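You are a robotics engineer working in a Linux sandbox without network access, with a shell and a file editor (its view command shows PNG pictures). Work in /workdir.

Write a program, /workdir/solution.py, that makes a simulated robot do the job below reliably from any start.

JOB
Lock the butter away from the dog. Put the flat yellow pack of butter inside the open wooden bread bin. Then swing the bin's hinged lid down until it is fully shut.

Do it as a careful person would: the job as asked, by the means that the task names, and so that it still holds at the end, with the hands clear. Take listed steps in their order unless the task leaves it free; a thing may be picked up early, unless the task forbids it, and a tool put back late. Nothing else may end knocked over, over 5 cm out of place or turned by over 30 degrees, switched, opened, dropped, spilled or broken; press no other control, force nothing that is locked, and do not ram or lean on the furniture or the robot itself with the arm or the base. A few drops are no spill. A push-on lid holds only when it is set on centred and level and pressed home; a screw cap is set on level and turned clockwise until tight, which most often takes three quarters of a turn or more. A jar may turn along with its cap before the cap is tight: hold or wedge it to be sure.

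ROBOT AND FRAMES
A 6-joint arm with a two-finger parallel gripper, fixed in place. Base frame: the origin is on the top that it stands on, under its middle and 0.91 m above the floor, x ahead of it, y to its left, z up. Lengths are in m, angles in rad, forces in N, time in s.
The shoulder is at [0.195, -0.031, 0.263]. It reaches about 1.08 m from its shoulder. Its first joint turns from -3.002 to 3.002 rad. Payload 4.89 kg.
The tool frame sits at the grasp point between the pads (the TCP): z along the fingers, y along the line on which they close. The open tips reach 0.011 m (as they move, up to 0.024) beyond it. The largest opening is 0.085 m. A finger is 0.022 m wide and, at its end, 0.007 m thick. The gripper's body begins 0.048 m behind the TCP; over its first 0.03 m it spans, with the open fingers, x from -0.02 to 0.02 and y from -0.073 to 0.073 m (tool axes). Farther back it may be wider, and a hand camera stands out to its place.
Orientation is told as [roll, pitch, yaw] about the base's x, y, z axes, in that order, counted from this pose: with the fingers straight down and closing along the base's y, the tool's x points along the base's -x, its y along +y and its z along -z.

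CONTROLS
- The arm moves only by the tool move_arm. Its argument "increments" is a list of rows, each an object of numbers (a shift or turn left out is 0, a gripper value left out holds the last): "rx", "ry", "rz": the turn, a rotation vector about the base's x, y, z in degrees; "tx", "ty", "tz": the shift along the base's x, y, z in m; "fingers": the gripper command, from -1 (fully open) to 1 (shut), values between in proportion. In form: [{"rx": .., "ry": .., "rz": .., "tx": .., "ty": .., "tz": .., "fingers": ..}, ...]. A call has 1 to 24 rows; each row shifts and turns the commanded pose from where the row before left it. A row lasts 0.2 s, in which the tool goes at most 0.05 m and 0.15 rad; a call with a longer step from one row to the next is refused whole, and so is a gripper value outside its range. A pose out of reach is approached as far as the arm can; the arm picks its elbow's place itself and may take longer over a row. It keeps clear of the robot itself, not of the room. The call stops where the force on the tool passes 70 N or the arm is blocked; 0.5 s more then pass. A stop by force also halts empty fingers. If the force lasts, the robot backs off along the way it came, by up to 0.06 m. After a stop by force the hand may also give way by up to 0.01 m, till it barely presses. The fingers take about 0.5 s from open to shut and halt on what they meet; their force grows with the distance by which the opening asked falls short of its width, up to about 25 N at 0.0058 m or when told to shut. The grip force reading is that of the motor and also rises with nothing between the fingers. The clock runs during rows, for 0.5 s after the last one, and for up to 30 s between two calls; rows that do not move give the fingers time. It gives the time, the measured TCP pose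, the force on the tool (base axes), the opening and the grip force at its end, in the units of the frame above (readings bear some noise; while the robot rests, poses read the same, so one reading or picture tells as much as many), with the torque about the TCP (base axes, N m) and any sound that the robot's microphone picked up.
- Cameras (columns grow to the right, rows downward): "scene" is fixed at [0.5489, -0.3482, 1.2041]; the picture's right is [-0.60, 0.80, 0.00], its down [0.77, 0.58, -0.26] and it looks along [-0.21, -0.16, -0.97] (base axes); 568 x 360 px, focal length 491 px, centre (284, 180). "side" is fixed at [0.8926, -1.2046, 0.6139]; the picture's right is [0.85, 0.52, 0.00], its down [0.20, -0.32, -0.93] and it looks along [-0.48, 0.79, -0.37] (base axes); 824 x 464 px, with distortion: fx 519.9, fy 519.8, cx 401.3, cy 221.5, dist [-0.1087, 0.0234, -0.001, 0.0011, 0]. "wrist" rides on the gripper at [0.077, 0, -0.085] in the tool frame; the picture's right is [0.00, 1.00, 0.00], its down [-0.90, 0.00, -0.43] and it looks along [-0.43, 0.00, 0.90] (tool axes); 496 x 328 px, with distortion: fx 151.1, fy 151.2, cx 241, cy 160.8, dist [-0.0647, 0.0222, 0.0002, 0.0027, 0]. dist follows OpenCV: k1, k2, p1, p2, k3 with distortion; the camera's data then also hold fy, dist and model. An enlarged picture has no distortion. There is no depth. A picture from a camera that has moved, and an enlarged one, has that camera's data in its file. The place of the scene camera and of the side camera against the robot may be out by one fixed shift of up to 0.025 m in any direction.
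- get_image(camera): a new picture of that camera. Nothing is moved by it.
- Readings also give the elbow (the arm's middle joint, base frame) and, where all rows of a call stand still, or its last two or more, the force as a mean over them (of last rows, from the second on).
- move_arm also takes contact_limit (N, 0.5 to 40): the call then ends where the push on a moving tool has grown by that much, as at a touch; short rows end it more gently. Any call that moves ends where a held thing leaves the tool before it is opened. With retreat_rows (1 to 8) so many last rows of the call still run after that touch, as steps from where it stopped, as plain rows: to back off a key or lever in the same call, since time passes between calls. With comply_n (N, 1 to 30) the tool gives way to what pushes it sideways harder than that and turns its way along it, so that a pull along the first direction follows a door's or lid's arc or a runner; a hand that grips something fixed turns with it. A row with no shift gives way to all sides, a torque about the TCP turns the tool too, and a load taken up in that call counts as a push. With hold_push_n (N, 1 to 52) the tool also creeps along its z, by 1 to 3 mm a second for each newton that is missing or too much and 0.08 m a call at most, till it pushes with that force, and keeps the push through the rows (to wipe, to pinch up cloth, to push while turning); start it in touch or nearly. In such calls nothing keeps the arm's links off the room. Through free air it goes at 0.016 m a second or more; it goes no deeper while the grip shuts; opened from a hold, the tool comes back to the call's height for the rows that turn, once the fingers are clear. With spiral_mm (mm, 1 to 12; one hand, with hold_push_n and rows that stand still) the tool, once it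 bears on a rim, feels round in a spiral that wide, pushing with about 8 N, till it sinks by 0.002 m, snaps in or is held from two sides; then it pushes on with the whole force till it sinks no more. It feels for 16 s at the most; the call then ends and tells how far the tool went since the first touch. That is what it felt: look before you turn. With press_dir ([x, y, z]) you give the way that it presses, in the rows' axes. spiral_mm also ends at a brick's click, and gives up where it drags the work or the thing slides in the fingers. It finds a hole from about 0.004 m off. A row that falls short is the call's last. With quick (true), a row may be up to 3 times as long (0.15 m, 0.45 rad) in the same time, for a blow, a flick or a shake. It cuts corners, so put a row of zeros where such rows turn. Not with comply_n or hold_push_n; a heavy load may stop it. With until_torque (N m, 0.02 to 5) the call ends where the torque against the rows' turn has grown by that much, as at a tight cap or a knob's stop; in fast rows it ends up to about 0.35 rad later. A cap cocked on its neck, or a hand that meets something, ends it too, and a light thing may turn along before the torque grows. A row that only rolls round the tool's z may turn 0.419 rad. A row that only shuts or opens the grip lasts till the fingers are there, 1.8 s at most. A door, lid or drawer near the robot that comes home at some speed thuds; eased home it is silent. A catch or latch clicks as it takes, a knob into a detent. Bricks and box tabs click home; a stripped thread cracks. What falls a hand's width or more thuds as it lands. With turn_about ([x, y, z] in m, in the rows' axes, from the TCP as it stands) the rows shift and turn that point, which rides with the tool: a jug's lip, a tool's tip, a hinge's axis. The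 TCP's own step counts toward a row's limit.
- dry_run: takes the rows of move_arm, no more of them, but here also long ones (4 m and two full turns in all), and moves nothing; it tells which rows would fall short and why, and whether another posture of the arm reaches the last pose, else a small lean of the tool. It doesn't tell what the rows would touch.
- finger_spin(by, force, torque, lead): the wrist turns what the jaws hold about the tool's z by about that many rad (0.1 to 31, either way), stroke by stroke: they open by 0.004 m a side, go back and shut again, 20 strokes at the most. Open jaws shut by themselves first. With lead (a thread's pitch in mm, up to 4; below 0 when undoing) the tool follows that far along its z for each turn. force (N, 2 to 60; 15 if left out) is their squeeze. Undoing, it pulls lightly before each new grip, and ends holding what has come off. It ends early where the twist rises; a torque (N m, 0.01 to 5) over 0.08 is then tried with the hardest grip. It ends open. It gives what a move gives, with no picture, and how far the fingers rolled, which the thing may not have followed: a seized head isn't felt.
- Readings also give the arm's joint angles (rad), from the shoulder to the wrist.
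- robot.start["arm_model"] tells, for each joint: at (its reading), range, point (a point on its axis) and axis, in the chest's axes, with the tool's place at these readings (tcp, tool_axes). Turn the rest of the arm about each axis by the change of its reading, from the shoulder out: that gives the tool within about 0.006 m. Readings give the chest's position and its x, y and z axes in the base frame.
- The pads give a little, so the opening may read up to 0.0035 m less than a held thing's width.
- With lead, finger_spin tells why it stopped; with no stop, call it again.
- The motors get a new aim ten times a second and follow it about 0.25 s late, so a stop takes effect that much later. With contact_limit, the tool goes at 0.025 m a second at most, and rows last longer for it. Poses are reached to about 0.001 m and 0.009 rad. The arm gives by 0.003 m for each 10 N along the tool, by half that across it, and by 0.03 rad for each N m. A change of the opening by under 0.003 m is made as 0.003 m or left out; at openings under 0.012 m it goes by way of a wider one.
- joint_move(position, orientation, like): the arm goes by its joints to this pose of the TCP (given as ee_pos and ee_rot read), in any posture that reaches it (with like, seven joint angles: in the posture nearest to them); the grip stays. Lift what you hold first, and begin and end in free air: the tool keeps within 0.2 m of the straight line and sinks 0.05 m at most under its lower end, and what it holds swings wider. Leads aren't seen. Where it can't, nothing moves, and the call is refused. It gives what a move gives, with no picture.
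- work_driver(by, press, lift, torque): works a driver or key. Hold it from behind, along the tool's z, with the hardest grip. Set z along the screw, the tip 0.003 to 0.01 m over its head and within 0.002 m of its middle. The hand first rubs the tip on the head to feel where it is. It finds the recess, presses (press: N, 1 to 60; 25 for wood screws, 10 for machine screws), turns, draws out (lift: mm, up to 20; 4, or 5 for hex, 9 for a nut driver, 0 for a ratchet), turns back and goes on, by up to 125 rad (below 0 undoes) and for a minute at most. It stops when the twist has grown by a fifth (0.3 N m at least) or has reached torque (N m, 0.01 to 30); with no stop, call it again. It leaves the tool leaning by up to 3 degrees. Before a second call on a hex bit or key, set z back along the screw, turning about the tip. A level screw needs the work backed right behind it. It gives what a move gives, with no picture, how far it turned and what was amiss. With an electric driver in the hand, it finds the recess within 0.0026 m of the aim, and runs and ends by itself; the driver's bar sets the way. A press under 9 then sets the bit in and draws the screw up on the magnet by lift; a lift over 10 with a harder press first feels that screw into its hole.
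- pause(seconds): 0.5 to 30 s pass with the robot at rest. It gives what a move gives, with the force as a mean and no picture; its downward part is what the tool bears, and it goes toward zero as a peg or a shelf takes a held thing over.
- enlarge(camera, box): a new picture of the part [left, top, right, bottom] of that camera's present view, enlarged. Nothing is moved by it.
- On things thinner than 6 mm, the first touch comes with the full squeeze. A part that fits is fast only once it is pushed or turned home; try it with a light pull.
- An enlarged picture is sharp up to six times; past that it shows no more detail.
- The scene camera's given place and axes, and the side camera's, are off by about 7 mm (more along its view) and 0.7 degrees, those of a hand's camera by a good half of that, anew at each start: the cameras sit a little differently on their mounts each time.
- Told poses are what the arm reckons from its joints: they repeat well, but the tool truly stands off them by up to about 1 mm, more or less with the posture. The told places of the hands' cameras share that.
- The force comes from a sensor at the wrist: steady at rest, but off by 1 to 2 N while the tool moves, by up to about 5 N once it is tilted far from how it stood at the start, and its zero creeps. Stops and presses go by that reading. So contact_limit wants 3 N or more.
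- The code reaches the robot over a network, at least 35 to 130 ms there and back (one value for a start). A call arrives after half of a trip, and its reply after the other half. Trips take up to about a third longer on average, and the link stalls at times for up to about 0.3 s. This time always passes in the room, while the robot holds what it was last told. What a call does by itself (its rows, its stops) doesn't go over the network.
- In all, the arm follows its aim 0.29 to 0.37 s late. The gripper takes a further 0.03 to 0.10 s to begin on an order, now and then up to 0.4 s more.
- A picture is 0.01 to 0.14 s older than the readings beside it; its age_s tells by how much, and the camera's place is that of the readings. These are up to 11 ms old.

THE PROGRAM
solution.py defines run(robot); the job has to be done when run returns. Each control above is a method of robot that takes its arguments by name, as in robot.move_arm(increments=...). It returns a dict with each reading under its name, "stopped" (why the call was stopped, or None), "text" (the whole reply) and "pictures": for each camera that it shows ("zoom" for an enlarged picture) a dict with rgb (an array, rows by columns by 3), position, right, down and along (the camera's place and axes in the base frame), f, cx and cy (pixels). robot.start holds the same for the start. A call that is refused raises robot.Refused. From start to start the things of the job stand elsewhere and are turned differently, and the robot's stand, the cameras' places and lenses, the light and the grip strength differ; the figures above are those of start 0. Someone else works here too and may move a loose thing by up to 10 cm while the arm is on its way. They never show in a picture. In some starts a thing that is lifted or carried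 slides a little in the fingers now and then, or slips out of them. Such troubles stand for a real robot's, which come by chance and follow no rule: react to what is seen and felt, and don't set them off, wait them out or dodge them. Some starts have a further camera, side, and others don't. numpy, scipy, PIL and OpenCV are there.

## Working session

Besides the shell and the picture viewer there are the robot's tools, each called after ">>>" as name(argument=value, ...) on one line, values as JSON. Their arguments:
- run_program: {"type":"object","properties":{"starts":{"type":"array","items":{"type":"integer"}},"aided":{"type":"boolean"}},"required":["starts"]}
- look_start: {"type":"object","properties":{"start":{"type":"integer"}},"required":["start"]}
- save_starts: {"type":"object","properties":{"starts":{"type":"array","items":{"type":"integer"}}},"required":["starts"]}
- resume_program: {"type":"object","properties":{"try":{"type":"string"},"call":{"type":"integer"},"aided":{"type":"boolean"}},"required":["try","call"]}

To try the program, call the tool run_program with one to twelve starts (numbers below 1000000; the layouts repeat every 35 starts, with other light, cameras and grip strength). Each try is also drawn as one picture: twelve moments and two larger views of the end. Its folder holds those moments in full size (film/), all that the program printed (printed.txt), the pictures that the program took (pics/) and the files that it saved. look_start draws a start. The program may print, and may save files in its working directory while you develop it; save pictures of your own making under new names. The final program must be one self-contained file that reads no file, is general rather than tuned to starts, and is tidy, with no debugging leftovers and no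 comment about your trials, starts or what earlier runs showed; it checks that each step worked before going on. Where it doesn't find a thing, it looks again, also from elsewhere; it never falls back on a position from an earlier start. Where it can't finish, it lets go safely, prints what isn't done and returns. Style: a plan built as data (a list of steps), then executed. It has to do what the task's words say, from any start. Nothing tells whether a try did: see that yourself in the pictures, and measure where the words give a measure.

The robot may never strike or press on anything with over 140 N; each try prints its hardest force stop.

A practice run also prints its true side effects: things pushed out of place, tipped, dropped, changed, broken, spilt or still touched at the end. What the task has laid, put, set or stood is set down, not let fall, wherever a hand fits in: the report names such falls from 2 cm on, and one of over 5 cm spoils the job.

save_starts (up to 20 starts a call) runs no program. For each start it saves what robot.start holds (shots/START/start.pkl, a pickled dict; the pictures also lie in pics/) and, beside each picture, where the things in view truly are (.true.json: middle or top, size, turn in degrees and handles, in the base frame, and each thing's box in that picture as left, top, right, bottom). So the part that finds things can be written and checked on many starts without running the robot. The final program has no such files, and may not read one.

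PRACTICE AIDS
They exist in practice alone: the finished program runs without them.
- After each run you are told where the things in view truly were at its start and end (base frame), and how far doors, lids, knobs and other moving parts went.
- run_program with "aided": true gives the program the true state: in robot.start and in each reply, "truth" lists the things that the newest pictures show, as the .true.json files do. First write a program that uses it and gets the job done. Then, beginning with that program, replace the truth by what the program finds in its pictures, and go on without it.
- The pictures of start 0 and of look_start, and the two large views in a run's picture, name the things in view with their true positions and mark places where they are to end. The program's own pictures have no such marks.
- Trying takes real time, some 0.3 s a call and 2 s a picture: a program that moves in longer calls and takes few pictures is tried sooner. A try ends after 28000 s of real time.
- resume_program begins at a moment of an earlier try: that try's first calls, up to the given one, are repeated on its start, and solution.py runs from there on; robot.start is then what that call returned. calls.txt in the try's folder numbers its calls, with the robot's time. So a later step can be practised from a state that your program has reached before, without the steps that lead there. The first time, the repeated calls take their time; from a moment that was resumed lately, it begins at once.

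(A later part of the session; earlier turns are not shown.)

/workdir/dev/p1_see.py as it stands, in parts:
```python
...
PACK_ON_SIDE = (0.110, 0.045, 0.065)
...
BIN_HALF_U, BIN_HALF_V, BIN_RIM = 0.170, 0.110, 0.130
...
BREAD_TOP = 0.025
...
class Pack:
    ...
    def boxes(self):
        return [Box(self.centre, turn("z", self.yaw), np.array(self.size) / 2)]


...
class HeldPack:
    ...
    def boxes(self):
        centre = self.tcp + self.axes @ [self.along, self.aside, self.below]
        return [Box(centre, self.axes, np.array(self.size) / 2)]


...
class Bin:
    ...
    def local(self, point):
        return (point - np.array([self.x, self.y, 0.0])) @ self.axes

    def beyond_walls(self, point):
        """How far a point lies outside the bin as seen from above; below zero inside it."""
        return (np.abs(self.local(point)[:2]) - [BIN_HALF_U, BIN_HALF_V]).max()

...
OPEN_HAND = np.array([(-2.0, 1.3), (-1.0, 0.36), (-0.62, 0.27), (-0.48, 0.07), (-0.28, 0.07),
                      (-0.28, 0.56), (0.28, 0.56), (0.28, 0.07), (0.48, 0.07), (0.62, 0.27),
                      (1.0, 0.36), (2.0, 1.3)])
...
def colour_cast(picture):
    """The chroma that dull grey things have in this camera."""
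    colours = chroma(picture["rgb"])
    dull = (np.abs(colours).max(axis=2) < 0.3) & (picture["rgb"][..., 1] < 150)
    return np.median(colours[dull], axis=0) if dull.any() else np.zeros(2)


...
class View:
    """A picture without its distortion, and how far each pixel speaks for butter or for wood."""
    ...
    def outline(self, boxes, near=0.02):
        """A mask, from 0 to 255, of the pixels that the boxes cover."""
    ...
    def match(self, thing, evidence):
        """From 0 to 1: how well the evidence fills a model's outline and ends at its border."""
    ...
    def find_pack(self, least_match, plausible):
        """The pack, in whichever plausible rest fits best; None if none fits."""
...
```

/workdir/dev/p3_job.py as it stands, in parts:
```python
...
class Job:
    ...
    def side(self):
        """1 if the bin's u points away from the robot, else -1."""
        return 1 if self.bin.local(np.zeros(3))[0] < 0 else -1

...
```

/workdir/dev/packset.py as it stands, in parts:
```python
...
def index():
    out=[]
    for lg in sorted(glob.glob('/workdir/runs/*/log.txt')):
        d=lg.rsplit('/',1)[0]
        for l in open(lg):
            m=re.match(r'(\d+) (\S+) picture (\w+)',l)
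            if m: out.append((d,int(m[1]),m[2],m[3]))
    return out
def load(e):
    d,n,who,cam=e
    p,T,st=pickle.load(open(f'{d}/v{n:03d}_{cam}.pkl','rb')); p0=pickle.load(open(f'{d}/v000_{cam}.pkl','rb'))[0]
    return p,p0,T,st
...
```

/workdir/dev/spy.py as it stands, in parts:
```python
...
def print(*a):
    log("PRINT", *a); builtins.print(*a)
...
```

```bash
cd /workdir/dev; cat p2_move.py p3_job.py
```

```text
# -------------------------------------------------------------------------------------- moving

FULLY_OPEN = 0.085
FINGERS_DOWN = np.diag([-1.0, 1.0, -1.0])       # the tool's axes at zero roll, pitch and yaw

# The open hand as balls in the tool's frame: x, y, z and radius.
HAND = np.array(
    [(x, side * y, z, 0.0) for x in (-0.012, 0.012) for side in (-1, 1)
     for y, z in ((0.051, 0.012), (0.055, -0.015))]
    + [(x, side * y, z, 0.0) for x in (-0.02, 0.0, 0.02) for side in (-1, 1)
       for y, z in ((0.066, -0.032), (0.073, -0.048), (0.073, -0.078))]
    + [(0.083, 0.0, -0.097, 0.022), (-0.035, 0.0, -0.09, 0.024)]
    + [(0.0, 0.0, z, 0.043) for z in np.arange(-0.09, -0.28, -0.03)])
LOADED_HAND = np.vstack([HAND, (0.0, 0.0, 0.005, 0.07)])
TIP_REACH, TIP_RADIUS = 0.015, 0.013            # the shut fingertips as one ball beyond the TCP


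class Trouble(Exception):
    """A step did not work."""


def pose(position, yaw, pitch=0.0, roll=0.0):
    """A pose of the tool: x, y, z, roll, pitch and yaw."""
    return np.array([*position, roll, pitch, yaw], float)


def tool_axes(tool):
    return turn("xyz", tool[3:]) @ FINGERS_DOWN


def raised(tool, height):
    return tool + [0, 0, height, 0, 0, 0]


def at_height(tool, z):
    return raised(tool, z - tool[2])


def by_tips(tool):
    """The pose that has the shut fingertips where this one has the TCP."""
    return np.append(tool[:3] - TIP_REACH * tool_axes(tool)[:, 2], tool[3:])


def samples(path, shift=0.02, twist=0.1):
    """Evenly spaced poses along a path, its first pose left out."""
    poses = []
    for start, end in zip(path, path[1:]):
        change = end - start
        count = max(np.linalg.norm(change[:3]) / shift, np.abs(change[3:]).sum() / twist, 1)
        poses.extend(np.linspace(start, end, int(np.ceil(count - 1e-6)) + 1)[1:])
    return poses


def clearance(poses, boxes, balls=HAND):
    """The least gap between the boxes and the hand at any of the poses."""
    centres = np.array([tool[:3] + balls[:, :3] @ tool_axes(tool).T for tool in poses])
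    return min((box.distance(centres) - balls[:, 3]).min() for box in boxes)


class Arm:
    """The robot's controls in terms of whole poses, with its latest readings."""

    def __init__(self, robot):
        self.robot = robot
        self.state = robot.start
        pictures = robot.start["pictures"]
        self.casts = {camera: colour_cast(picture) for camera, picture in pictures.items()}
        self.fixed_cameras = sorted(set(pictures) - {"wrist"})
        model = robot.start["arm_model"]
        self.pivot = np.array(model["point"][0][:2])
        self.side_offset = np.dot(np.subtract(model["tcp"], model["point"][0]), model["axis"][1])

    @property
    def tool(self):
        """The measured pose, its yaw counted through as the wrist is wound."""
        joints = self.state["joint angles"]
        wound = joints[0] - joints[-1]
        roll, pitch, yaw = self.state["ee_rot"]
        return pose(self.state["ee_pos"], wound + wrap(yaw - wound), pitch, roll)

    @property
    def opening(self):
        return self.state["grip_width"]

    def heading(self, position):
        """The first joint's angle with the hand upright over a position."""
        x, y = position[:2] - self.pivot
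        return np.arctan2(y, x) - np.arcsin(min(self.side_offset / np.hypot(x, y), 1.0))

    def unwound(self, tool):
        """The same pose, with the yaw that keeps the last joint within its range."""
        heading = self.heading(tool)
        return np.append(tool[:5], heading + wrap(tool[5] - heading))

    def rows(self, path, shift, twist):
        poses = [self.tool] + samples([self.tool, *map(self.unwound, path)], shift, twist)
        rows = []
        for start, end in zip(poses, poses[1:]):
            rotation = Rotation.from_matrix(tool_axes(end) @ tool_axes(start).T)
            values = map(float, [*(end - start)[:3], *rotation.as_rotvec(degrees=True)])
            rows.append(dict(zip(("tx", "ty", "tz", "rx", "ry", "rz"), values)))
        return rows

    def reaches(self, *path):
        """Whether the arm can follow the path, with room to spare towards its own body."""
        inward = self.pivot - path[-1][:2]
        spare = path[-1] + [*(0.015 * inward / np.linalg.norm(inward)), 0, 0, 0, 0]
        reply = self.robot.dry_run(increments=self.rows([*path, spare], 0.2, 0.8))
        return "fall short" not in reply["text"]

    def move(self, *path, speed=0.2, **options):
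        """Go through the poses; tells why the robot stopped early, or None."""
        rows = self.rows(path, 0.2 * speed, 0.14)
        for first in range(0, len(rows), 24):
            self.state = self.robot.move_arm(increments=rows[first:first + 24], **options)
            if self.state["stopped"]:
                return self.state["stopped"].split(";")[0]
        if np.linalg.norm(self.tool[:3] - path[-1][:3]) > 0.01:
            return "the arm fell short of its goal"
        return None

    def go(self, *path, **options):
        stopped = self.move(*path, **options)
        if stopped:
            raise Trouble(stopped)

    def set_opening(self, width):
        fingers = float(np.clip(1 - 2 * width / FULLY_OPEN, -1, 1))
        self.state = self.robot.move_arm(increments=[{"fingers": fingers}, {}, {}])

    def rest(self):
        """Keep still for a moment; tells the force on the tool."""
        self.state = self.robot.pause(seconds=0.5)
        return np.array(self.state["contact_force"])

    def view(self, camera, hidden=None):
        picture = self.robot.get_image(camera=camera)["pictures"][camera]
        return View(picture, self.casts[camera], hidden)


# ------------------------------------------------------------------------------------- the job

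LOOKOUT = 0.42          # height of the TCP for looking round; it clears the open lid
NEAREST = 0.50          # a hand that high and nearer to the first joint swings the elbow back
FARTHEST = 0.70         # and one much farther from it is out of reach
HOVER = 0.07            # height over the grasp for the last look at the pack
GRIP_DEPTH = 0.020      # how far under the pack's top the TCP grips
MARGIN = 0.025          # gap that free moves keep from the bin
TIGHT_MARGIN = 0.010    # gap that guarded moves keep from it
BACK_STRIP = 0.20       # from this v on, the counter is left to the things along the wall
GATE = (-0.29, -0.035)  # u and v beside the bin, from where the hand reaches in
OFF_LID = 0.06          # roll that keeps the wrist off the overhanging lid
LID_RADIUS = 0.185      # how far from the hinge the fingertips push the lid


class Job:
    """What is known of the things, and the steps that PLAN is made of."""

    def __init__(self, robot):
        self.arm = Arm(robot)
        self.bin = self.pack = None
        self.gripped = None     # the pack as it was seen in the fingers before the lift
        self.slide = 0.0        # how far it has slid in them since
        self.way_out = []
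        self.lifted = self.stowed = self.shut = False

    # Places and ways

    @property
    def side(self):
        """1 if the bin's u points away from the robot, else -1."""
        return 1 if self.bin.local(np.zeros(3))[0] < 0 else -1

    def at_bin(self, u, v, z, pitch=0.0, roll=0.0):
        """A pose in the bin's axes, with u counted away from the robot."""
        yaw = self.bin.yaw + (0.0 if self.side > 0 else np.pi)
        return pose(self.bin.point(self.side * u, v, z), yaw, pitch, self.side * roll)

    def u_and_v(self, position):
        return self.bin.local(position[:3])[:2] * [self.side, 1]

    def carrying(self, u, v, underside, roll=0.0):
        """The pose that holds the pack with its underside at a given height."""
        return self.at_bin(u, v, underside + self.pack.size[2] - GRIP_DEPTH + self.slide, roll=roll)

    def at_lid(self, radius, above, angle):
        """The pose with the shut fingertips over a point of the lid, well aside of its knob."""
        place = on_lid(radius, above + TIP_RADIUS, angle)
        return by_tips(self.at_bin(-0.12, *place, pitch=-0.5, roll=-0.25))

    def has_room(self, *path):
        """Whether the hand stays off the bin and the back strip on this path, and reaches it."""
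        strip = Box(self.bin.point(0, BACK_STRIP + 0.1, 0), self.bin.axes, np.array([1, 0.1, 0.3]))
        return (clearance(samples(path), [*self.bin.boxes(), strip]) > TIGHT_MARGIN
                and self.arm.reaches(*self.route(path[0]), *path[1:]))

    def route(self, goal):
        """Up, across and down to the goal, no higher than the bin requires."""
        here, goal = self.arm.tool, self.arm.unwound(goal)
        balls = LOADED_HAND if self.gripped else HAND
        for level in np.arange(0.0, LOOKOUT + 0.01, 0.02):
            ends = [at_height(tool, max(tool[2], level)) for tool in (here, goal)]
            if clearance(ends + samples(ends), self.bin.boxes(), balls) > MARGIN:
                break
        return [*ends, goal]

    def travel(self, goal):
        self.arm.go(*self.route(goal), speed=0.15 if self.gripped else 0.2)

    def reach_in(self, goal, **options):
        self.way_out.append(self.arm.tool)
        self.arm.go(goal, **options)

    def back_out(self):
        way, self.way_out = self.way_out[::-1], []
        if way:
            self.arm.go(*way, speed=0.1)

    # Finding things

    def views_for_bin(self):
        """The fixed cameras, then all cameras with the hand out where the scene camera faces."""
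        arm = self.arm
        for camera in arm.fixed_cameras:
            yield arm.view(camera)
        scene = arm.view("scene")
        aim = scene.on_level(scene.middle, 0.0)[:2] - arm.pivot
        for distance in (NEAREST + 0.05, FARTHEST):
            place = arm.pivot + distance * aim / np.linalg.norm(aim)
            arm.go(pose([*place, LOOKOUT + 0.06], np.arctan2(aim[1], aim[0]), pitch=-0.2))
            yield arm.view("wrist", OPEN_HAND)
            for camera in arm.fixed_cameras:
                yield arm.view(camera)

    def find_bin(self):
        for view in self.views_for_bin():
            found = view.find_bin()
            if found:
                self.bin = found
                return
        raise Trouble("the bread bin is nowhere to be seen")

    def looks_at_bin(self):
        """Views from the hand: first from over the lid, where only the counter lies behind it."""
        for u, v, pitch in ((-0.15, 0.01, -0.3), (-0.28, 0.0, -0.55), (-0.12, -0.05, -0.3)):
            self.travel(self.at_bin(u, v, LOOKOUT, pitch))
            yield self.arm.view("wrist", OPEN_HAND)

    def measure_bin(self):
        for view in self.looks_at_bin():
            found = view.find_bin(self.bin, 0.72) or view.find_bin(None, 0.72)
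            if found:
                before, self.bin = self.bin, found
                if np.hypot(found.x - before.x, found.y - before.y) < 0.06:
                    return
        raise Trouble("the hand's camera does not show the bin where it was seen")

    def plausible(self, pack):
        """Whether something bears a pack there; yellow things along the wall do not count."""
        beyond = self.bin.beyond_walls(pack.centre)
        borne = {0.0: beyond > 0, BREAD_TOP: beyond < 0, BIN_RIM: abs(beyond) < 0.04}[pack.foot]
        return borne and self.u_and_v(pack.centre)[1] < BACK_STRIP

    def loose_pack(self, view, least_match):
        """The pack if the view shows it outside the bin, else None."""
        pack = view.find_pack(least_match, self.plausible)
        return pack if pack and pack.foot != BREAD_TOP else None

    def sees_pack_in_bin(self):
        packs = (view.find_pack(0.6, self.plausible) for view in self.looks_at_bin())
        return any(pack and pack.foot == BREAD_TOP for pack in packs)

    def places_for_pack(self):
        """u and v of where the fixed cameras show the pack, then of all the free counter."""
        for camera in self.arm.fixed_cameras:
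            pack = self.loose_pack(self.arm.view(camera), 0.4)
            if pack:
                yield self.u_and_v(pack.centre)
        yield from ((-0.2, -0.05), (-0.55, -0.05), (-0.25, -0.22), (0.0, -0.22))

    def find_pack(self):
        """Look for the pack outside the bin and, if it may have slipped in, there as well."""
        for u, v in self.places_for_pack():
            distance = np.linalg.norm(self.at_bin(u, v, 0.0)[:2] - self.arm.pivot)
            stand_off = np.clip(distance, NEAREST, FARTHEST) - distance
            self.travel(self.at_bin(u + stand_off, v, LOOKOUT, np.arctan2(stand_off, LOOKOUT)))
            pack = self.loose_pack(self.arm.view("wrist", OPEN_HAND), 0.6)
            if pack:
                self.pack = pack
                return
        self.stowed = self.lifted and self.sees_pack_in_bin()
        if not self.stowed:
            raise Trouble("the pack of butter is nowhere to be seen")

    # Moving the pack

    def best_grasp(self):
        """An upright grasp across the lying pack, with the least turn; None if none has room."""
        pack = self.pack
        if pack.size == PACK_ON_END:
            return None
        position = [pack.x, pack.y, pack.foot + pack.size[2] - GRIP_DEPTH]
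        grasps = [self.arm.unwound(pose(position, pack.yaw + flip)) for flip in (0.0, np.pi)]
        grasps.sort(key=lambda grasp: abs(grasp[5] - self.arm.tool[5]))
        return next((grasp for grasp in grasps if self.has_room(raised(grasp, HOVER), grasp)), None)

    def best_drag(self):
        """Poses for the fingertips on the pack's top, and with the pack drawn along the counter."""
        u, v = self.u_and_v(self.pack.centre)
        goal = (-0.44 if u > -0.4 else -0.36, min(v, 0.0), PACK_FLAT[2] + TIP_RADIUS)
        twists = np.radians([0, 90, -90, 45, -45])
        for off_bin, pitch, twist in itertools.product((0.0, 0.01), (-0.5, 0.5), twists):
            places = (u - off_bin, v, self.pack.size[2] + TIP_RADIUS), goal
            ends = [self.at_bin(*place, pitch) + [0, 0, 0, 0, 0, twist] for place in places]
            start, end = (by_tips(self.arm.unwound(tool)) for tool in ends)
            if abs(end[5] - start[5]) < 0.1 and self.has_room(raised(start, HOVER), start, end):
                return start, end
        raise Trouble("the hand cannot get at the pack")

    def line_up(self):
        """Hover over the pack till it is seen at the place that the hand was sent to."""
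        for _ in range(6):
            grasp = self.best_grasp()
            self.travel(raised(self.best_drag()[0] if grasp is None else grasp, HOVER))
            found = self.loose_pack(self.arm.view("wrist", OPEN_HAND), 0.5)
            if found is None:
                raise Trouble("the pack is no longer under the hand")
            before, self.pack = self.pack, found
            if np.linalg.norm(found.centre - before.centre) < 0.006:
                return
        raise Trouble("the pack does not keep still")

    def make_room(self):
        """Draw a pack that cannot be gripped into the open, with the shut fingertips on its top."""
        if self.best_grasp() is not None:
            return
        arm = self.arm
        start, end = self.best_drag()
        self.travel(raised(start, HOVER))
        arm.set_opening(0.0)
        if not arm.move(at_height(start, end[2] - 0.008), speed=0.015, contact_limit=4):
            raise Trouble("the pack is no longer under the hand")
        if arm.tool[2] > start[2] + 0.012:
            raise Trouble("the fingertips have met something higher than the pack")
        for goal in (arm.tool, at_height(end, arm.tool[2])):
            arm.go(goal, speed=0.03, hold_push_n=9, press_dir=[0, 0, -1])
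        arm.go(raised(arm.tool, HOVER))
        arm.set_opening(FULLY_OPEN)
        self.find_pack()
        self.line_up()

    def grip(self):
        grasp = self.best_grasp()
        if grasp is None:
            raise Trouble("there is no room to grip the pack where it now lies")
        self.travel(raised(grasp, HOVER))
        self.arm.go(grasp, contact_limit=6)
        self.arm.set_opening(0.0)
        self.gripped, self.slide = self.see_held(), 0.0

    def fingers_full(self):
        return abs(self.arm.opening - self.pack.size[1]) < 0.007

    def see_held(self):
        """Feel and see that the pack sits squarely in the fingers."""
        if not self.fingers_full():
            raise Trouble("the fingers do not hold the pack")
        tool, size = self.arm.tool, self.pack.size
        guess = HeldPack(tool[:3], tool_axes(tool), size, below=size[2] / 2 - GRIP_DEPTH)
        seen = self.arm.view("wrist", PALM).find_held(guess)
        if seen is None or abs(seen.along) > 0.03:
            raise Trouble("the pack sits askew in the fingers")
        return seen

    def measure_slide(self):
        self.slide = min(abs(self.see_held().below - self.gripped.below), 0.03)

    def check_hold(self):
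        self.measure_slide()
        if self.slide > 0.022:
            raise Trouble("the pack has slid too far out of the fingers")

    def lift(self):
        self.lifted = True
        self.arm.go(raised(self.arm.tool, HOVER), speed=0.1)
        self.check_hold()

    def carry(self):
        self.travel(self.carrying(*GATE, BIN_RIM + 0.03))
        self.check_hold()

    def put_in(self):
        """In over the near end, in front of the lid's overhang, and down onto the bread."""
        if self.bin.lid < np.radians(68):
            raise Trouble("the lid is not open far enough")
        self.reach_in(self.carrying(-0.04, GATE[1], BIN_RIM + 0.03, OFF_LID), speed=0.15)
        self.measure_slide()
        self.reach_in(self.carrying(-0.025, -0.025, BIN_RIM - 0.025, OFF_LID), contact_limit=6)
        self.reach_in(self.carrying(-0.012, -0.003, BREAD_TOP + 0.02, OFF_LID), contact_limit=6)
        self.set_down()

    def set_down(self):
        """Creep down till the pack's weight is borne, let go and draw the hand back."""
        arm = self.arm
        self.way_out.append(arm.tool)
        hanging = arm.rest()[2]
        for _ in range(5):
            touched = arm.move(raised(arm.tool, -0.0115), speed=0.0025, contact_limit=3)
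            if touched or arm.rest()[2] - hanging > 1.8:
                break
        else:
            raise Trouble("nothing bears the pack")
        arm.set_opening(self.pack.size[1] + 0.013)
        self.gripped = None
        self.back_out()
        arm.set_opening(FULLY_OPEN)

    def check_stowed(self):
        self.stowed = self.sees_pack_in_bin()
        if not self.stowed:
            raise Trouble("the pack is not seen lying in the bin")

    # Shutting the lid

    def swing_lid(self):
        """Push the lid down along its arc with the fingertips, and feel that it lies on the rim."""
        arm, angle = self.arm, self.bin.lid
        arm.set_opening(0.0)
        arm.go(self.at_lid(LID_RADIUS + 0.085, 0.03, max(angle, LID_OPEN)),
               self.at_lid(LID_RADIUS, 0.03, angle), speed=0.15)
        arm.go(*(self.at_lid(LID_RADIUS, 0.0, step) for step in np.linspace(angle, 0.06, 12)),
               contact_limit=15)
        home = self.at_lid(LID_RADIUS, 0.0, 0.0)
        touched = arm.move(raised(home, -0.008), speed=0.005, contact_limit=5)
        if not touched or abs(arm.tool[2] - home[2]) > 0.004:
            raise Trouble("the lid does not rest on the rim")
        self.bin = replace(self.bin, lid=0.0)
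        arm.go(raised(arm.tool, HOVER))
        arm.set_opening(FULLY_OPEN)

    def check_shut(self):
        self.measure_bin()
        self.shut = self.bin.lid < 0.15
        if not self.shut:
            raise Trouble("the lid still stands open")

    # After a trouble

    def free_hand(self):
        """Leave the bin, set a held pack down on the counter, rise and open the fingers."""
        arm = self.arm
        self.back_out()
        arm.rest()
        if self.gripped and self.fingers_full():
            spare = GATE[0] - 0.07, GATE[1]
            self.travel(self.carrying(*spare, BIN_RIM))
            arm.move(self.carrying(*spare, 0.02), contact_limit=6)
            self.set_down()
        self.gripped = None
        if arm.opening > 0.02:
            arm.set_opening(FULLY_OPEN)
        if arm.tool[2] < LOOKOUT - HOVER:
            arm.go(raised(arm.tool, HOVER))
        arm.set_opening(FULLY_OPEN)

    def recover(self):
        for _ in range(3):
            try:
                self.free_hand()
                return
            except (Trouble, self.arm.robot.Refused) as trouble:
                print(f"Could not free the hand: {trouble}.")


@dataclass
class Step:
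    name: str
    action: Callable[[Job], None]
    back_to: str            # the step from which the work is taken up after a trouble
    tries: int = 3
    fetching: bool = False  # left out once the pack lies in the bin


PLAN = [
    Step("find the bin", Job.find_bin, "find the bin", tries=2),
    Step("measure the bin", Job.measure_bin, "find the bin"),
    Step("find the pack", Job.find_pack, "measure the bin"),
    Step("line up over the pack", Job.line_up, "measure the bin", 8, fetching=True),
    Step("make room to grip the pack", Job.make_room, "measure the bin", 6, fetching=True),
    Step("grip the pack", Job.grip, "measure the bin", 6, fetching=True),
    Step("lift the pack", Job.lift, "find the pack", 20, fetching=True),
    Step("carry the pack to the bin", Job.carry, "measure the bin", 15, fetching=True),
    Step("lay the pack into the bin", Job.put_in, "measure the bin", 8, fetching=True),
    Step("see that the pack is in", Job.check_stowed, "measure the bin", fetching=True),
    Step("measure the lid", Job.measure_bin, "measure the lid"),
    Step("swing the lid down", Job.swing_lid, "measure the lid"),
    Step("see that the lid is shut", Job.check_shut, "measure the lid"),
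]


def run(robot):
    job = Job(robot)
    names = [step.name for step in PLAN]
    failures = dict.fromkeys(names, 0)
    index = 0
    while index < len(PLAN):
        step = PLAN[index]
        try:
            if not (step.fetching and job.stowed):
                step.action(job)
            index += 1
        except (Trouble, robot.Refused) as trouble:
            print(f"Could not {step.name}: {trouble}.")
            job.recover()
            failures[step.name] += 1
            if failures[step.name] >= step.tries:
                break
            index = names.index(step.back_to)
    if job.stowed and job.shut:
        print("Done: the butter is in the bread bin and the lid is shut.")
    elif job.stowed:
        print("Not done: the butter is in the bread bin, but the lid is not seen to be shut.")
    else:
        print("Not done: the butter is not in the bread bin, and the lid is not shut.")
```

```bash
cd /workdir; ls runs/037_start90 runs/037_start90/pics | head -120; cat dev/t_rim.py; cat dev/x_rim.py; cat dev/spy.py; cat dev/mk.sh; cat dev/queue.txt
```

```text
runs/037_start90:
calls.txt
film
film.png
hist.pkl
log.txt
pics
printed.txt
solution.py
v000_scene.pkl
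v000_side.pkl
v000_wrist.pkl
v001_scene.pkl
v003_wrist.pkl
v004_scene.pkl
v006_wrist.pkl
v009_wrist.pkl
v012_wrist.pkl
v018_wrist.pkl
v020_wrist.pkl
v022_wrist.pkl
v032_wrist.pkl
v033_scene.pkl
v034_side.pkl
v036_wrist.pkl
v039_wrist.pkl
v042_wrist.pkl
v045_wrist.pkl
v048_wrist.pkl
v054_wrist.pkl
v056_wrist.pkl
v058_wrist.pkl
v060_wrist.pkl
v072_wrist.pkl
v074_wrist.pkl
v076_wrist.pkl
v081_wrist.pkl
v082_scene.pkl
v083_side.pkl
v085_wrist.pkl
v087_wrist.pkl
v089_wrist.pkl
v091_wrist.pkl
v093_wrist.pkl
v095_wrist.pkl
v097_wrist.pkl
v102_wrist.pkl
v103_scene.pkl
v104_side.pkl
v106_wrist.pkl
v108_wrist.pkl
v110_wrist.pkl
v112_wrist.pkl
v114_wrist.pkl
v116_wrist.pkl
v118_wrist.pkl
v123_wrist.pkl
v124_scene.pkl
v125_side.pkl
v127_wrist.pkl
v129_wrist.pkl
v131_wrist.pkl
v133_wrist.pkl
v135_wrist.pkl
v137_wrist.pkl
v139_wrist.pkl

runs/037_start90/pics:
000_scene.json
000_scene.png
000_side.json
000_side.png
000_wrist.json
000_wrist.png
001_scene.json
001_scene.png
003_wrist.json
003_wrist.png
004_scene.json
004_scene.png
006_wrist.json
006_wrist.png
010_wrist.json
010_wrist.png
013_wrist.json
013_wrist.png
020_wrist.json
020_wrist.png
022_wrist.json
022_wrist.png
025_wrist.json
025_wrist.png
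037_wrist.json
037_wrist.png
038_scene.json
038_scene.png
039_side.json
039_side.png
041_wrist.json
041_wrist.png
044_wrist.json
044_wrist.png
048_wrist.json
048_wrist.png
052_wrist.json
052_wrist.png
055_wrist.json
055_wrist.png
062_wrist.json
062_wrist.png
064_wrist.json
064_wrist.png
067_wrist.json
067_wrist.png
069_wrist.json
069_wrist.png
085_wrist.json
085_wrist.png
088_wrist.json
088_wrist.png
import packset,sys,numpy as np,time
from p1_see import *
for e in packset.index():
    if not any(a in e[0] for a in sys.argv[1:]) or e[2] not in('find_pack','line_up','sees_pack_in_bin','places_for_pack'): continue
    p,p0,T,st=packset.load(e); t=T['salted butter box']
    if t['centre'][2]<0.05 or e[1]>62: continue
    b=T['bread bin inside']; c=b.get('top',b.get('centre')); B=Bin(c[0],c[1],np.radians(b['yaw']))
    def pl(k):
        by=B.beyond_walls(k.centre); return {0.0:by>0,BREAD_TOP:by<0,BIN_RIM:abs(by)<0.04}[k.foot] and B.local(k.centre)[1]<0.2
    v=View(p,colour_cast(p0),OPEN_HAND if e[3]=='wrist' else None); m=v.find_pack(0.4,pl)
    print(e[0][-3:],e[1],e[2][:6],e[3][:2],m and f"{v.match(m,v.butter):.2f} h{m.size[2]} f{m.foot} {np.int32((B.local(m.centre)-B.local(np.array(t['centre'])))[:2]*1e3)}",end=' | ')

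import random
_once = []
def _drop_once(job):
    if not _once:
        _once.append(1); Q = open('/workdir/dev/queue.txt').read().split(); u = float(Q[0]); open('/workdir/dev/queue.txt', 'w').write(' '.join(Q[1:] + Q[:1])); print("drop at", round(u, 3))
        job.reach_in(job.carrying(u, GATE[1], BIN_RIM + 0.03, OFF_LID * (u + 0.29) / 0.25), speed=0.15)
        job.arm.set_opening(FULLY_OPEN); job.arm.rest(); raise Trouble("forced")
    Job.put_in(job)
for _s in PLAN:
    if _s.action is Job.put_in: _s.action = _drop_once


import pickle, sys, builtins
TRUTH = {}
def log(*a):
    with open("log.txt", "a") as f: builtins.print(*a, file=f)
def print(*a):
    log("PRINT", *a); builtins.print(*a)
def _noted(name, kind):
    orig = getattr(View, name)
    def f(view, *a, **k):
        m = orig(view, *a, **k)
        if m is None: log("  SEE", kind, None); return m
        if kind == "held":
            log(f"  SEE held along {m.along*1e3:.1f} aside {m.aside*1e3:.1f} below {m.below*1e3:.1f}"); return m
        ev = view.wood if kind == "bin" else view.butter
        t = TRUTH.get("bread bin inside" if kind == "bin" else "salted butter box")
        out = f"  SEE {kind} {m.x:.4f} {m.y:.4f} yaw {np.degrees(m.yaw):.1f} match {view.match(m, ev):.2f} " + (f"lid {np.degrees(m.lid):.1f}" if kind == "bin" else f"h {m.size[2]} foot {m.foot}")
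        if t:
            c = t.get("centre", t.get("top")); e = turn("z", m.yaw).T @ [m.x - c[0], m.y - c[1], 0] * 1e3
            out += f" ERR {e[0]:.1f} {e[1]:.1f} {np.degrees(wrap(2*(m.yaw - np.radians(t['yaw'])))/2):.1f}"
        log(out); return m
    setattr(View, name, f)
_noted("find_bin", "bin"); _noted("find_pack", "pack"); _noted("find_held", "held")
class Spy:
    def __init__(s, robot):
        s.robot = robot; s.start = robot.start; s.Refused = robot.Refused; s.n = 0; s.state = robot.start; s.take(robot.start); s.hist = []
        for c, p in robot.start["pictures"].items(): pickle.dump((p, dict(TRUTH), {k: robot.start[k] for k in ("ee_pos", "ee_rot", "grip_width")}), open(f"v000_{c}.pkl", "wb"))
    def take(s, r):
        for t in r.get("truth", []): TRUTH[t["name"]] = t
    def __getattr__(s, name):
        def call(**kw):
            r = getattr(s.robot, name)(**kw); s.n += 1; s.take(r)
            who = sys._getframe(1)
            while who.f_code.co_name in ("move", "go", "view", "set_opening", "rest", "reaches", "travel", "reach_in", "has_room", "<genexpr>", "looks_at_bin", "loose_pack"): who = who.f_back
            who = f"{who.f_code.co_name}"
            if "ee_pos" in r and name != "get_image":
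                s.state = r; b = TRUTH.get("salted butter box"); extra = ""; rel = None
                if b:
                    rel = (np.array(b["centre"]) - r["ee_pos"]) @ turn("xyz", r["ee_rot"]) @ FINGERS_DOWN
                    extra = f"B {b['centre']} {b['yaw']} tilt {b['tilt']}" + (f" rel {np.round(rel * 1e3).astype(int)}" if np.linalg.norm(rel) < 0.06 else "") + f" lid {TRUTH['bread bin lid']['now']}"
                other = [l for l in r["text"].split("\n") if l.split(":")[0] not in ("t", "ee_pos", "ee_rot", "contact_force", "wrist_torque", "grip_width", "grip_force", "joint angles", "elbow", "chest position", "chest axes") and not l.startswith(("joints allow", "mean force"))]; other = [o.split(";")[0] for o in other]
                log(s.n, who, name[:5], len(kw.get("increments", [])), "t", r["t"], np.round(r["ee_pos"], 4).tolist(), np.round(r["ee_rot"], 2).tolist(), "F", r["contact_force"], "w", r["grip_width"], extra, *other)
                s.hist.append(dict(rows=kw.get("increments"), text=r["text"], n=s.n, who=who, t=r["t"], pos=r["ee_pos"], rot=r["ee_rot"], w=r["grip_width"], F=r["contact_force"], stopped=r["stopped"], rel=rel, truth=dict(TRUTH), q=r["joint angles"]))
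                pickle.dump(s.hist, open("hist.pkl", "wb"))
            elif name == "dry_run" and "short" in r["text"]: log(s.n, who, r["text"][:110])
            for c, p in r.get("pictures", {}).items():
                pickle.dump((p, dict(TRUTH), {k: s.state[k] for k in ("ee_pos", "ee_rot", "grip_width")}), open(f"v{s.n:03d}_{c}.pkl", "wb")); log(s.n, who, "picture", c)
            return r
        return call
_run = run
def run(robot):
    _run(Spy(robot))
#!/bin/bash
cd /workdir/dev
if [ "$1" = final ]; then cat p1_see.py p2_move.py p3_job.py > ../solution.py
else cat p1_see.py p2_move.py p3_job.py spy.py $1 > ../solution.py; fi
python -c "import ast;ast.parse(open('../solution.py').read())"
-0.161 -0.2 -0.19 -0.155 -0.21 -0.175
```

```bash
cd /workdir; sed -n 1,140p runs/037_start90/log.txt | cut -c1-190 | grep -v "^[0-9]* [a-z_]* move_" | head -90
```

```text
1 views_for_bin picture scene
  SEE bin 0.9374 0.0344 yaw 0.1 match 0.97 lid 81.3 ERR -12.6 -5.6 0.1
3 measure_bin picture wrist
  SEE bin 0.9542 0.0396 yaw 0.2 match 0.95 lid 79.4 ERR 4.2 -0.4 0.2
4 places_for_pack picture scene
  SEE pack 0.3522 -0.0348 yaw 108.7 match 0.66 h 0.11 foot 0.0 ERR 5.0 36.1 -78.3
6 find_pack picture wrist
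  SEE pack 0.3844 -0.0321 yaw 8.4 match 0.90 h 0.045 foot 0.0 ERR -4.1 -3.5 1.4
9 line_up picture wrist
  SEE pack 0.3933 -0.0287 yaw 7.2 match 0.93 h 0.045 foot 0.0 ERR 5.1 -1.3 0.2
12 line_up picture wrist
  SEE pack 0.3921 -0.0286 yaw 7.4 match 0.95 h 0.045 foot 0.0 ERR 4.0 -1.1 0.4
18 see_held picture wrist
  SEE held along 1.1 aside -0.3 below 1.9
20 see_held picture wrist
  SEE held along 1.2 aside -0.1 below 2.1
22 see_held picture wrist
  SEE held along 1.2 aside 0.2 below 1.9
PRINT drop at -0.2
25 _drop_once pause 0 t 25.8 [0.7544, 0.0041, 0.1855] [0.02, -0.0, 0.0] F [-0.4, -0.4, -0.3] w 0.0853 B [0.758, -0.083, 0.033] 114.0 tilt 90 lid 80.0
PRINT Could not lay the pack into the bin: forced.
27 free_hand pause 0 t 28.5 [0.6652, 0.0031, 0.1848] [0.0, 0.0, 0.0] F [-0.2, -0.3, 0.3] w 0.0853 B [0.758, -0.083, 0.033] 114.0 tilt 90 lid 80.0
32 measure_bin picture wrist
  SEE bin 0.9531 0.0400 yaw 0.1 match 0.94 lid 79.2 ERR 3.1 -0.0 0.1
33 places_for_pack picture scene
  SEE pack None
34 places_for_pack picture side
  SEE pack 0.7177 -0.0962 yaw 178.1 match 0.80 h 0.045 foot 0.0 ERR 39.9 14.6 64.1
36 find_pack picture wrist
  SEE pack 0.7466 -0.0918 yaw 128.9 match 0.61 h 0.065 foot 0.0 ERR 0.3 14.4 14.9
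39 line_up picture wrist
  SEE pack 0.7664 -0.0799 yaw 114.8 match 0.82 h 0.045 foot 0.0 ERR -0.7 -8.9 0.8
42 line_up picture wrist
  SEE pack 0.7664 -0.1327 yaw 114.9 match 0.77 h 0.045 foot 0.0 ERR -1.8 -11.7 0.9
45 line_up picture wrist
  SEE pack 0.7525 -0.1558 yaw 116.9 match 0.73 h 0.065 foot 0.0 ERR 2.6 0.3 2.9
48 line_up picture wrist
  SEE pack 0.7535 -0.1552 yaw 114.6 match 0.75 h 0.065 foot 0.0 ERR 2.8 -0.7 0.6
54 see_held picture wrist
  SEE held along 0.7 aside 1.2 below 17.2
56 see_held picture wrist
  SEE held along 0.2 aside 0.6 below 17.6
58 see_held picture wrist
  SEE held along -0.9 aside 2.1 below 17.6
60 see_held picture wrist
  SEE held along -0.3 aside 1.8 below 18.3
63 set_down pause 0 t 70.0 [0.9414, 0.037, 0.0918] [0.06, 0.01, 0.0] F [-0.5, 0.1, -2.3] w 0.0452 B [0.939, 0.038, 0.079] 0.0 tilt 87 rel [ 2  0 13] lid 80.0
65 set_down pause 0 t 76.3 [0.9416, 0.0373, 0.0797] [0.06, 0.01, 0.0] F [-0.4, -0.3, -1.7] w 0.0452 B [0.939, 0.038, 0.067] 0.0 tilt 87 rel [ 3  0 13] lid 80.0
67 set_down pause 0 t 82.6 [0.9415, 0.0366, 0.0693] [0.06, 0.01, 0.0] F [0.1, 0.5, 1.2] w 0.0452 B [0.939, 0.037, 0.057] 0.0 tilt 87 rel [ 2  0 12] lid 80.0
72 sees_pack_in_bin picture wrist
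  SEE pack None
74 sees_pack_in_bin picture wrist
  SEE pack None
76 sees_pack_in_bin picture wrist
  SEE pack None
PRINT Could not see that the pack is in: the pack is not seen lying in the bin.
77 free_hand pause 0 t 98.5 [0.833, -0.01, 0.4194] [-0.0, -0.3, 0.0] F [-0.6, -0.4, -0.7] w 0.0853 B [0.938, 0.039, 0.057] 0.0 tilt 89 lid 80.0
81 measure_bin picture wrist
  SEE bin 0.9543 0.0402 yaw 0.2 match 0.93 lid 79.1 ERR 4.3 0.2 0.2
82 places_for_pack picture scene
  SEE pack 0.9217 0.0473 yaw -20.0 match 0.56 h 0.11 foot 0.025 ERR -18.1 2.3 -20.0
83 places_for_pack picture side
  SEE pack 0.9180 0.0500 yaw 0.7 match 0.95 h 0.065 foot 0.025 ERR -19.8 11.3 0.7
85 find_pack picture wrist
  SEE pack None
87 find_pack picture wrist
  SEE pack None
89 find_pack picture wrist
  SEE pack None
91 find_pack picture wrist
  SEE pack 0.9533 0.0428 yaw -0.7 match 0.54 h 0.045 foot 0.025 ERR 15.2 4.0 -0.7
93 sees_pack_in_bin picture wrist
  SEE pack None
95 sees_pack_in_bin picture wrist
  SEE pack None
97 sees_pack_in_bin picture wrist
  SEE pack None
PRINT Could not find the pack: the pack of butter is nowhere to be seen.
98 free_hand pause 0 t 119.0 [0.8348, -0.0104, 0.42] [0.0, -0.3, 0.0] F [-0.8, -0.7, -0.4] w 0.0853 B [0.938, 0.039, 0.057] 0.0 tilt 89 lid 80.0
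102 measure_bin picture wrist
  SEE bin 0.9548 0.0400 yaw 0.1 match 0.93 lid 79.1 ERR 4.8 -0.0 0.1
103 places_for_pack picture scene
  SEE pack 0.9257 0.0447 yaw -14.5 match 0.52 h 0.065 foot 0.025 ERR -13.3 2.4 -14.5
104 places_for_pack picture side
  SEE pack 0.9179 0.0497 yaw 0.7 match 0.94 h 0.065 foot 0.025 ERR -20.0 11.0 0.7
106 find_pack picture wrist
  SEE pack None
108 find_pack picture wrist
```

```bash
cd /workdir/dev; cat > t_side.py <<'E'
import pickle,sys,numpy as np,cv2
from p1_see import *
d=sys.argv[1]; ns=sys.argv[2:]
p0=pickle.load(open(f'{d}/v000_wrist.pkl','rb'))[0]
rows=[]
for n in ns:
    p,T,st=pickle.load(open(f'{d}/v{int(n):03d}_wrist.pkl','rb'))
    v=View(p,colour_cast(p0),OPEN_HAND)
    t=T['salted butter box']; c=t['centre']
    m=Pack(c[0],c[1],np.radians(t['yaw']),PACK_ON_SIDE,0.025)
    mask=v.outline(m.boxes()); x,y,w,h=cv2.boundingRect(mask); cx,cy=x+w//2,y+h//2
    M=np.eye(3); M[:2,:2]=np.diag(v.focal); M[:2,2]=v.middle
    rgb=cv2.undistort(np.ascontiguousarray(p['rgb']),M,np.array(p['dist'],float))
    s=np.s_[max(cy-45,0):max(cy-45,0)+90,cx-45:cx+45]
    a=cv2.resize(rgb[s],None,fx=4,fy=4,interpolation=cv2.INTER_NEAREST)
    b=cv2.resize(np.uint8((v.butter[s]+1)*127),None,fx=4,fy=4,interpolation=cv2.INTER_NEAREST); b=cv2.cvtColor(b,cv2.COLOR_GRAY2RGB)
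    mm=cv2.resize(np.uint8(mask[s]>127),None,fx=4,fy=4,interpolation=cv2.INTER_NEAREST)
    cv2.drawContours(b,cv2.findContours(mm,cv2.RETR_EXTERNAL,cv2.CHAIN_APPROX_NONE)[0],-1,(255,0,0),1)
    print(n,v.match(m,v.butter))
    rows.append(np.vstack([a,b]))
cv2.imwrite('/workdir/view/side.png',np.hstack(rows)[...,::-1])
E
python3 t_side.py ../runs/037_start90 72 74 76 91
```

```text
72 0.4270557029177719
74 0.36689419795221845
76 0.4017758046614872
91 0.49224806201550386
```

View /workdir/view/side.png

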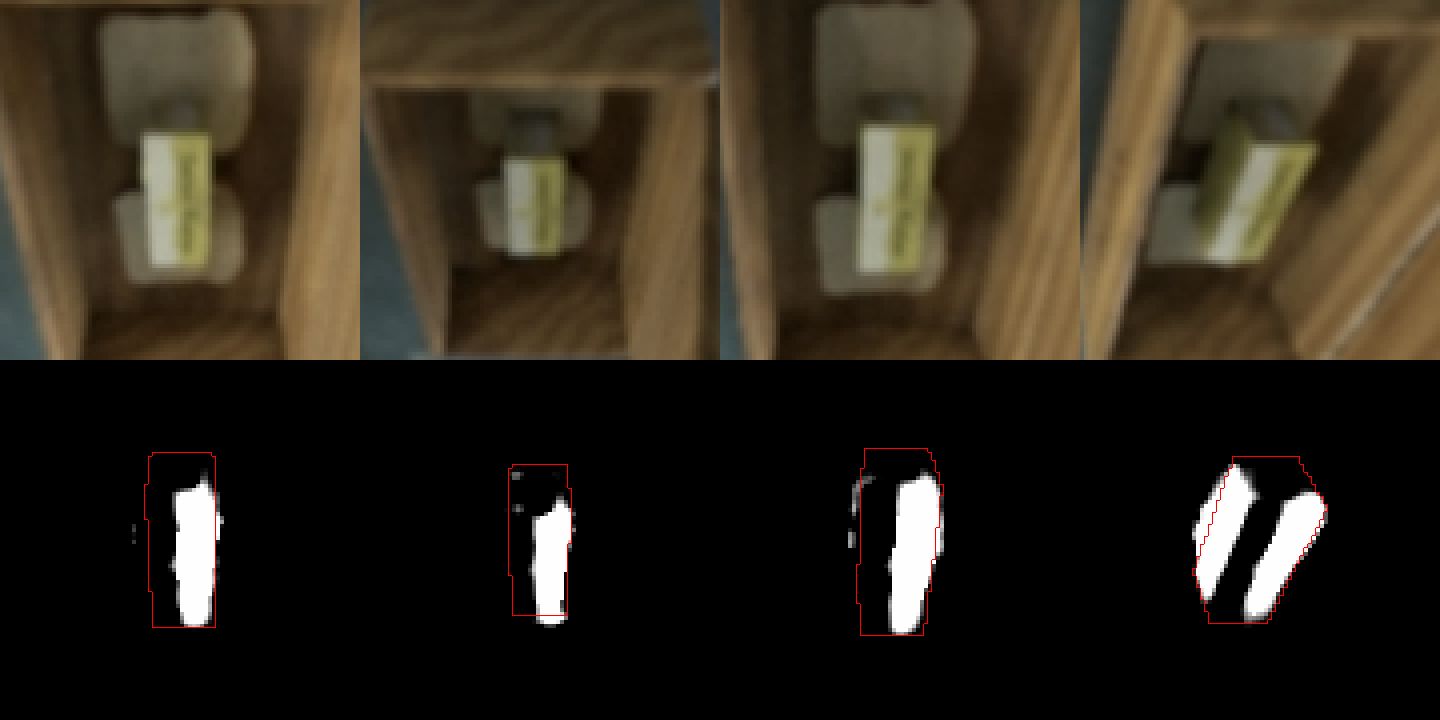

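```bash
cd /workdir/dev; cat packset.py; cat evalpack.py; nproc
```

```text
import glob,pickle,re,numpy as np,cv2
from p1_see import *
def index():
    out=[]
    for lg in sorted(glob.glob('/workdir/runs/*/log.txt')):
        d=lg.rsplit('/',1)[0]
        for l in open(lg):
            m=re.match(r'(\d+) (\S+) picture (\w+)',l)
            if m: out.append((d,int(m[1]),m[2],m[3]))
    return out
def load(e):
    d,n,who,cam=e
    p,T,st=pickle.load(open(f'{d}/v{n:03d}_{cam}.pkl','rb')); p0=pickle.load(open(f'{d}/v000_{cam}.pkl','rb'))[0]
    return p,p0,T,st
if __name__=='__main__':
    import collections
    I=index(); print(collections.Counter((e[2],e[3]) for e in I))
    R=[]
    for e in I:
        if e[2] not in('line_up','find_pack') or e[3]!='wrist': continue
        p,p0,T,st=load(e); t=T.get('salted butter box')
        if not t or t['tilt']>3: continue
        cast=colour_cast(p0); v=View(p,cast,OPEN_HAND); c=t['centre']
        top=Box(np.array([c[0],c[1],c[2]+0.022]),turn('z',np.radians(t['yaw'])),np.array([.04,.02,.0001]))
        m=(v.outline([top])>200)&(v.seen>0)
        if m.sum()<30: continue
        K=np.array([[p['f'],0,p['cx']-.5],[0,p['fy'],p['cy']-.5],[0,0,1]]); rgb=cv2.undistort(np.ascontiguousarray(p['rgb']),K,np.array(p['dist'],float))
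        ch=(chroma(rgb)-cast)[m]; R.append((np.percentile(ch[:,1],20),np.median(ch[:,0]),*np.median(rgb[m],0),np.percentile(rgb[...,0],99.5),*cast,e[0][-13:],e[1]))
    R.sort(); print(len(R))
    for r in R[:14]+R[14::18]: print(' '.join('%.2f'%x if abs(x)<2 else '%d'%x for x in r[:8]),*r[8:])
import sys,importlib.util,pickle,numpy as np,cv2
from multiprocessing import Pool
import packset
spec=importlib.util.spec_from_file_location('m',sys.argv[1]); M=importlib.util.module_from_spec(spec); sys.modules['m']=M; spec.loader.exec_module(M)
def one(a):
    e,g=a; cv2.setNumThreads(1)
    p,p0,T,st=packset.load(e); t=T.get('salted butter box'); b=T.get('bread bin inside')
    if not t or not b or t['tilt']>3: return []
    c=b.get('top',b.get('centre')); B=M.Bin(c[0],c[1],np.radians(b['yaw']))
    p=dict(p); p['rgb']=np.uint8(np.clip(p['rgb']*g,0,255))
    v=M.View(p,M.colour_cast(p0),M.OPEN_HAND if e[3]=='wrist' else None)
    def pl(k):
        by=B.beyond_walls(k.centre); return {0.0:by>0,M.BREAD_TOP:by<0,M.BIN_RIM:abs(by)<0.04}[k.foot] and B.local(k.centre)[1]<0.2
    inbin=B.beyond_walls(np.array(t['centre']))<-0.02; out=[]
    def err(m):
        if m is None: return [999,999,99,0,0]
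        d=M.turn('z',m.yaw).T@[m.x-t['centre'][0],m.y-t['centre'][1],0]*1e3
        return [d[0],d[1],np.degrees(M.wrap(2*(m.yaw-np.radians(t['yaw'])))/2),v.match(m,v.butter),m.size[2]]
    if e[2] in('check_stowed','sees_pack_in_bin') and inbin: k='stowed'
    elif e[2] in('line_up','find_pack') and not inbin: k=e[2]
    elif e[2]=='views_for_bin' and e[3]=='scene': k='scene'
    else: return []
    m=v.find_pack(0,pl); er=err(m)
    if m is not None and m.foot!=(M.BREAD_TOP if inbin else 0): er[0]=500+m.foot
    out.append((k,e,g,er))
    return out
if __name__=='__main__':
    I=[e for e in packset.index() if int(e[0].split('/')[-1][:3])>=int(sys.argv[2])]
    R=[r for rs in Pool(2).map(one,[(e,float(g)) for g in sys.argv[3:] for e in I if e[2] in('check_stowed','sees_pack_in_bin','line_up','find_pack','views_for_bin')],8) for r in rs]
    pickle.dump(R,open('evalpack.pkl','wb')); np.set_printoptions(precision=1,suppress=True,linewidth=200)
    for k in sorted({r[0] for r in R}):
        for g in map(float,sys.argv[3:]):
            A=np.array([r[3] for r in R if r[0]==k and r[2]==g])
            if k.startswith('FP'): print(k,g,len(A),'>0.5/0.6/0.7/0.8:',[(int((A[:,3]>x).sum())) for x in(.5,.6,.7,.8)]); continue
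            lim=45 if k=='scene' else 25
            ok=(np.abs(A[:,:2]).max(1)<lim)&(A[:,3]>0.55); G=A[ok]
            print(k,g,len(A),'ok',ok.sum(),'wrong',int((~ok&(A[:,3]>0.55)).sum()),'not flat',int((G[:,4]!=0.045).sum()),'sd',G[:,:3].std(0),'p95',np.percentile(np.abs(G[:,:3]),95,axis=0),'match',np.percentile(G[:,3],[0,5,50]).round(2).tolist())
2
```

```bash
cd /workdir/dev; cat > evalempty.py <<'E'
import sys,pickle,numpy as np,cv2
from multiprocessing import Pool
import packset
from p1_see import *
def one(a):
    e,g=a; cv2.setNumThreads(1)
    p,p0,T,st=packset.load(e); t=T.get('salted butter box'); b=T.get('bread bin inside')
    if not t or not b or T['bread bin lid']['now']<60: return None
    c=b.get('top',b.get('centre')); B=Bin(c[0],c[1],np.radians(b['yaw']))
    if B.beyond_walls(np.array(t['centre']))<-0.03: return None
    p=dict(p); p['rgb']=np.uint8(np.clip(p['rgb']*g,0,255))
    v=View(p,colour_cast(p0),OPEN_HAND)
    def pl(k):
        by=B.beyond_walls(k.centre); return {0.0:by>0,BREAD_TOP:by<0,BIN_RIM:abs(by)<0.04}[k.foot] and B.local(k.centre)[1]<0.2
    m=v.find_pack(0,lambda k: k.foot==BREAD_TOP and pl(k))
    m2=v.find_pack(0,pl)
    return (e,g,0 if m is None else v.match(m,v.butter), 0 if m2 is None or m2.foot!=BREAD_TOP else v.match(m2,v.butter), t['centre'][2])
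if __name__=='__main__':
    I=[e for e in packset.index() if int(e[0].split('/')[-1][:3])>=int(sys.argv[1]) and e[2]=='measure_bin']
    R=[r for r in Pool(2).map(one,[(e,float(g)) for g in sys.argv[2:] for e in I],8) if r]
    for g in map(float,sys.argv[2:]):
        A=sorted([r for r in R if r[1]==g],key=lambda r:-r[2]); print(g,len(A))
        for r in A[:12]: print('  ',r[0][0][-14:],r[0][1],'%.2f %.2f'%r[2:4],r[4])
E
time python3 evalempty.py 15 1 1.5
```

```text
1.0 120
   ns/036_start55 32 0.72 0.00 0.153
   ns/037_start40 32 0.71 0.00 0.153
   ns/036_start55 48 0.69 0.00 0.153
   uns/015_start2 3 0.00 0.00 0.023
   ns/015_start20 3 0.00 0.00 0.023
   ns/015_start20 28 0.00 0.00 0.023
   uns/015_start3 3 0.00 0.00 0.023
   uns/015_start3 25 0.00 0.00 0.023
   ns/015_start34 3 0.00 0.00 0.023
   ns/015_start34 18 0.00 0.00 0.023
   ns/015_start34 33 0.00 0.00 0.023
   ns/015_start34 48 0.00 0.00 0.023
1.5 120
   ns/037_start40 32 0.70 0.00 0.153
   ns/036_start55 32 0.68 0.00 0.153
   ns/036_start55 48 0.66 0.00 0.153
   /036_start2000 30 0.59 0.59 0.023
   uns/022_start5 3 0.56 0.00 0.023
   /036_start2000 3 0.55 0.55 0.023
   ns/020_start23 3 0.55 0.55 0.023
   ns/020_start23 13 0.52 0.52 0.023
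   uns/020_start5 13 0.51 0.51 0.023
   ns/020_start23 8 0.50 0.50 0.023
   uns/020_start5 3 0.48 0.48 0.023
   /031_start2000 3 0.46 0.00 0.023
real	0m11.157s
user	0m19.718s
sys	0m1.588s
```

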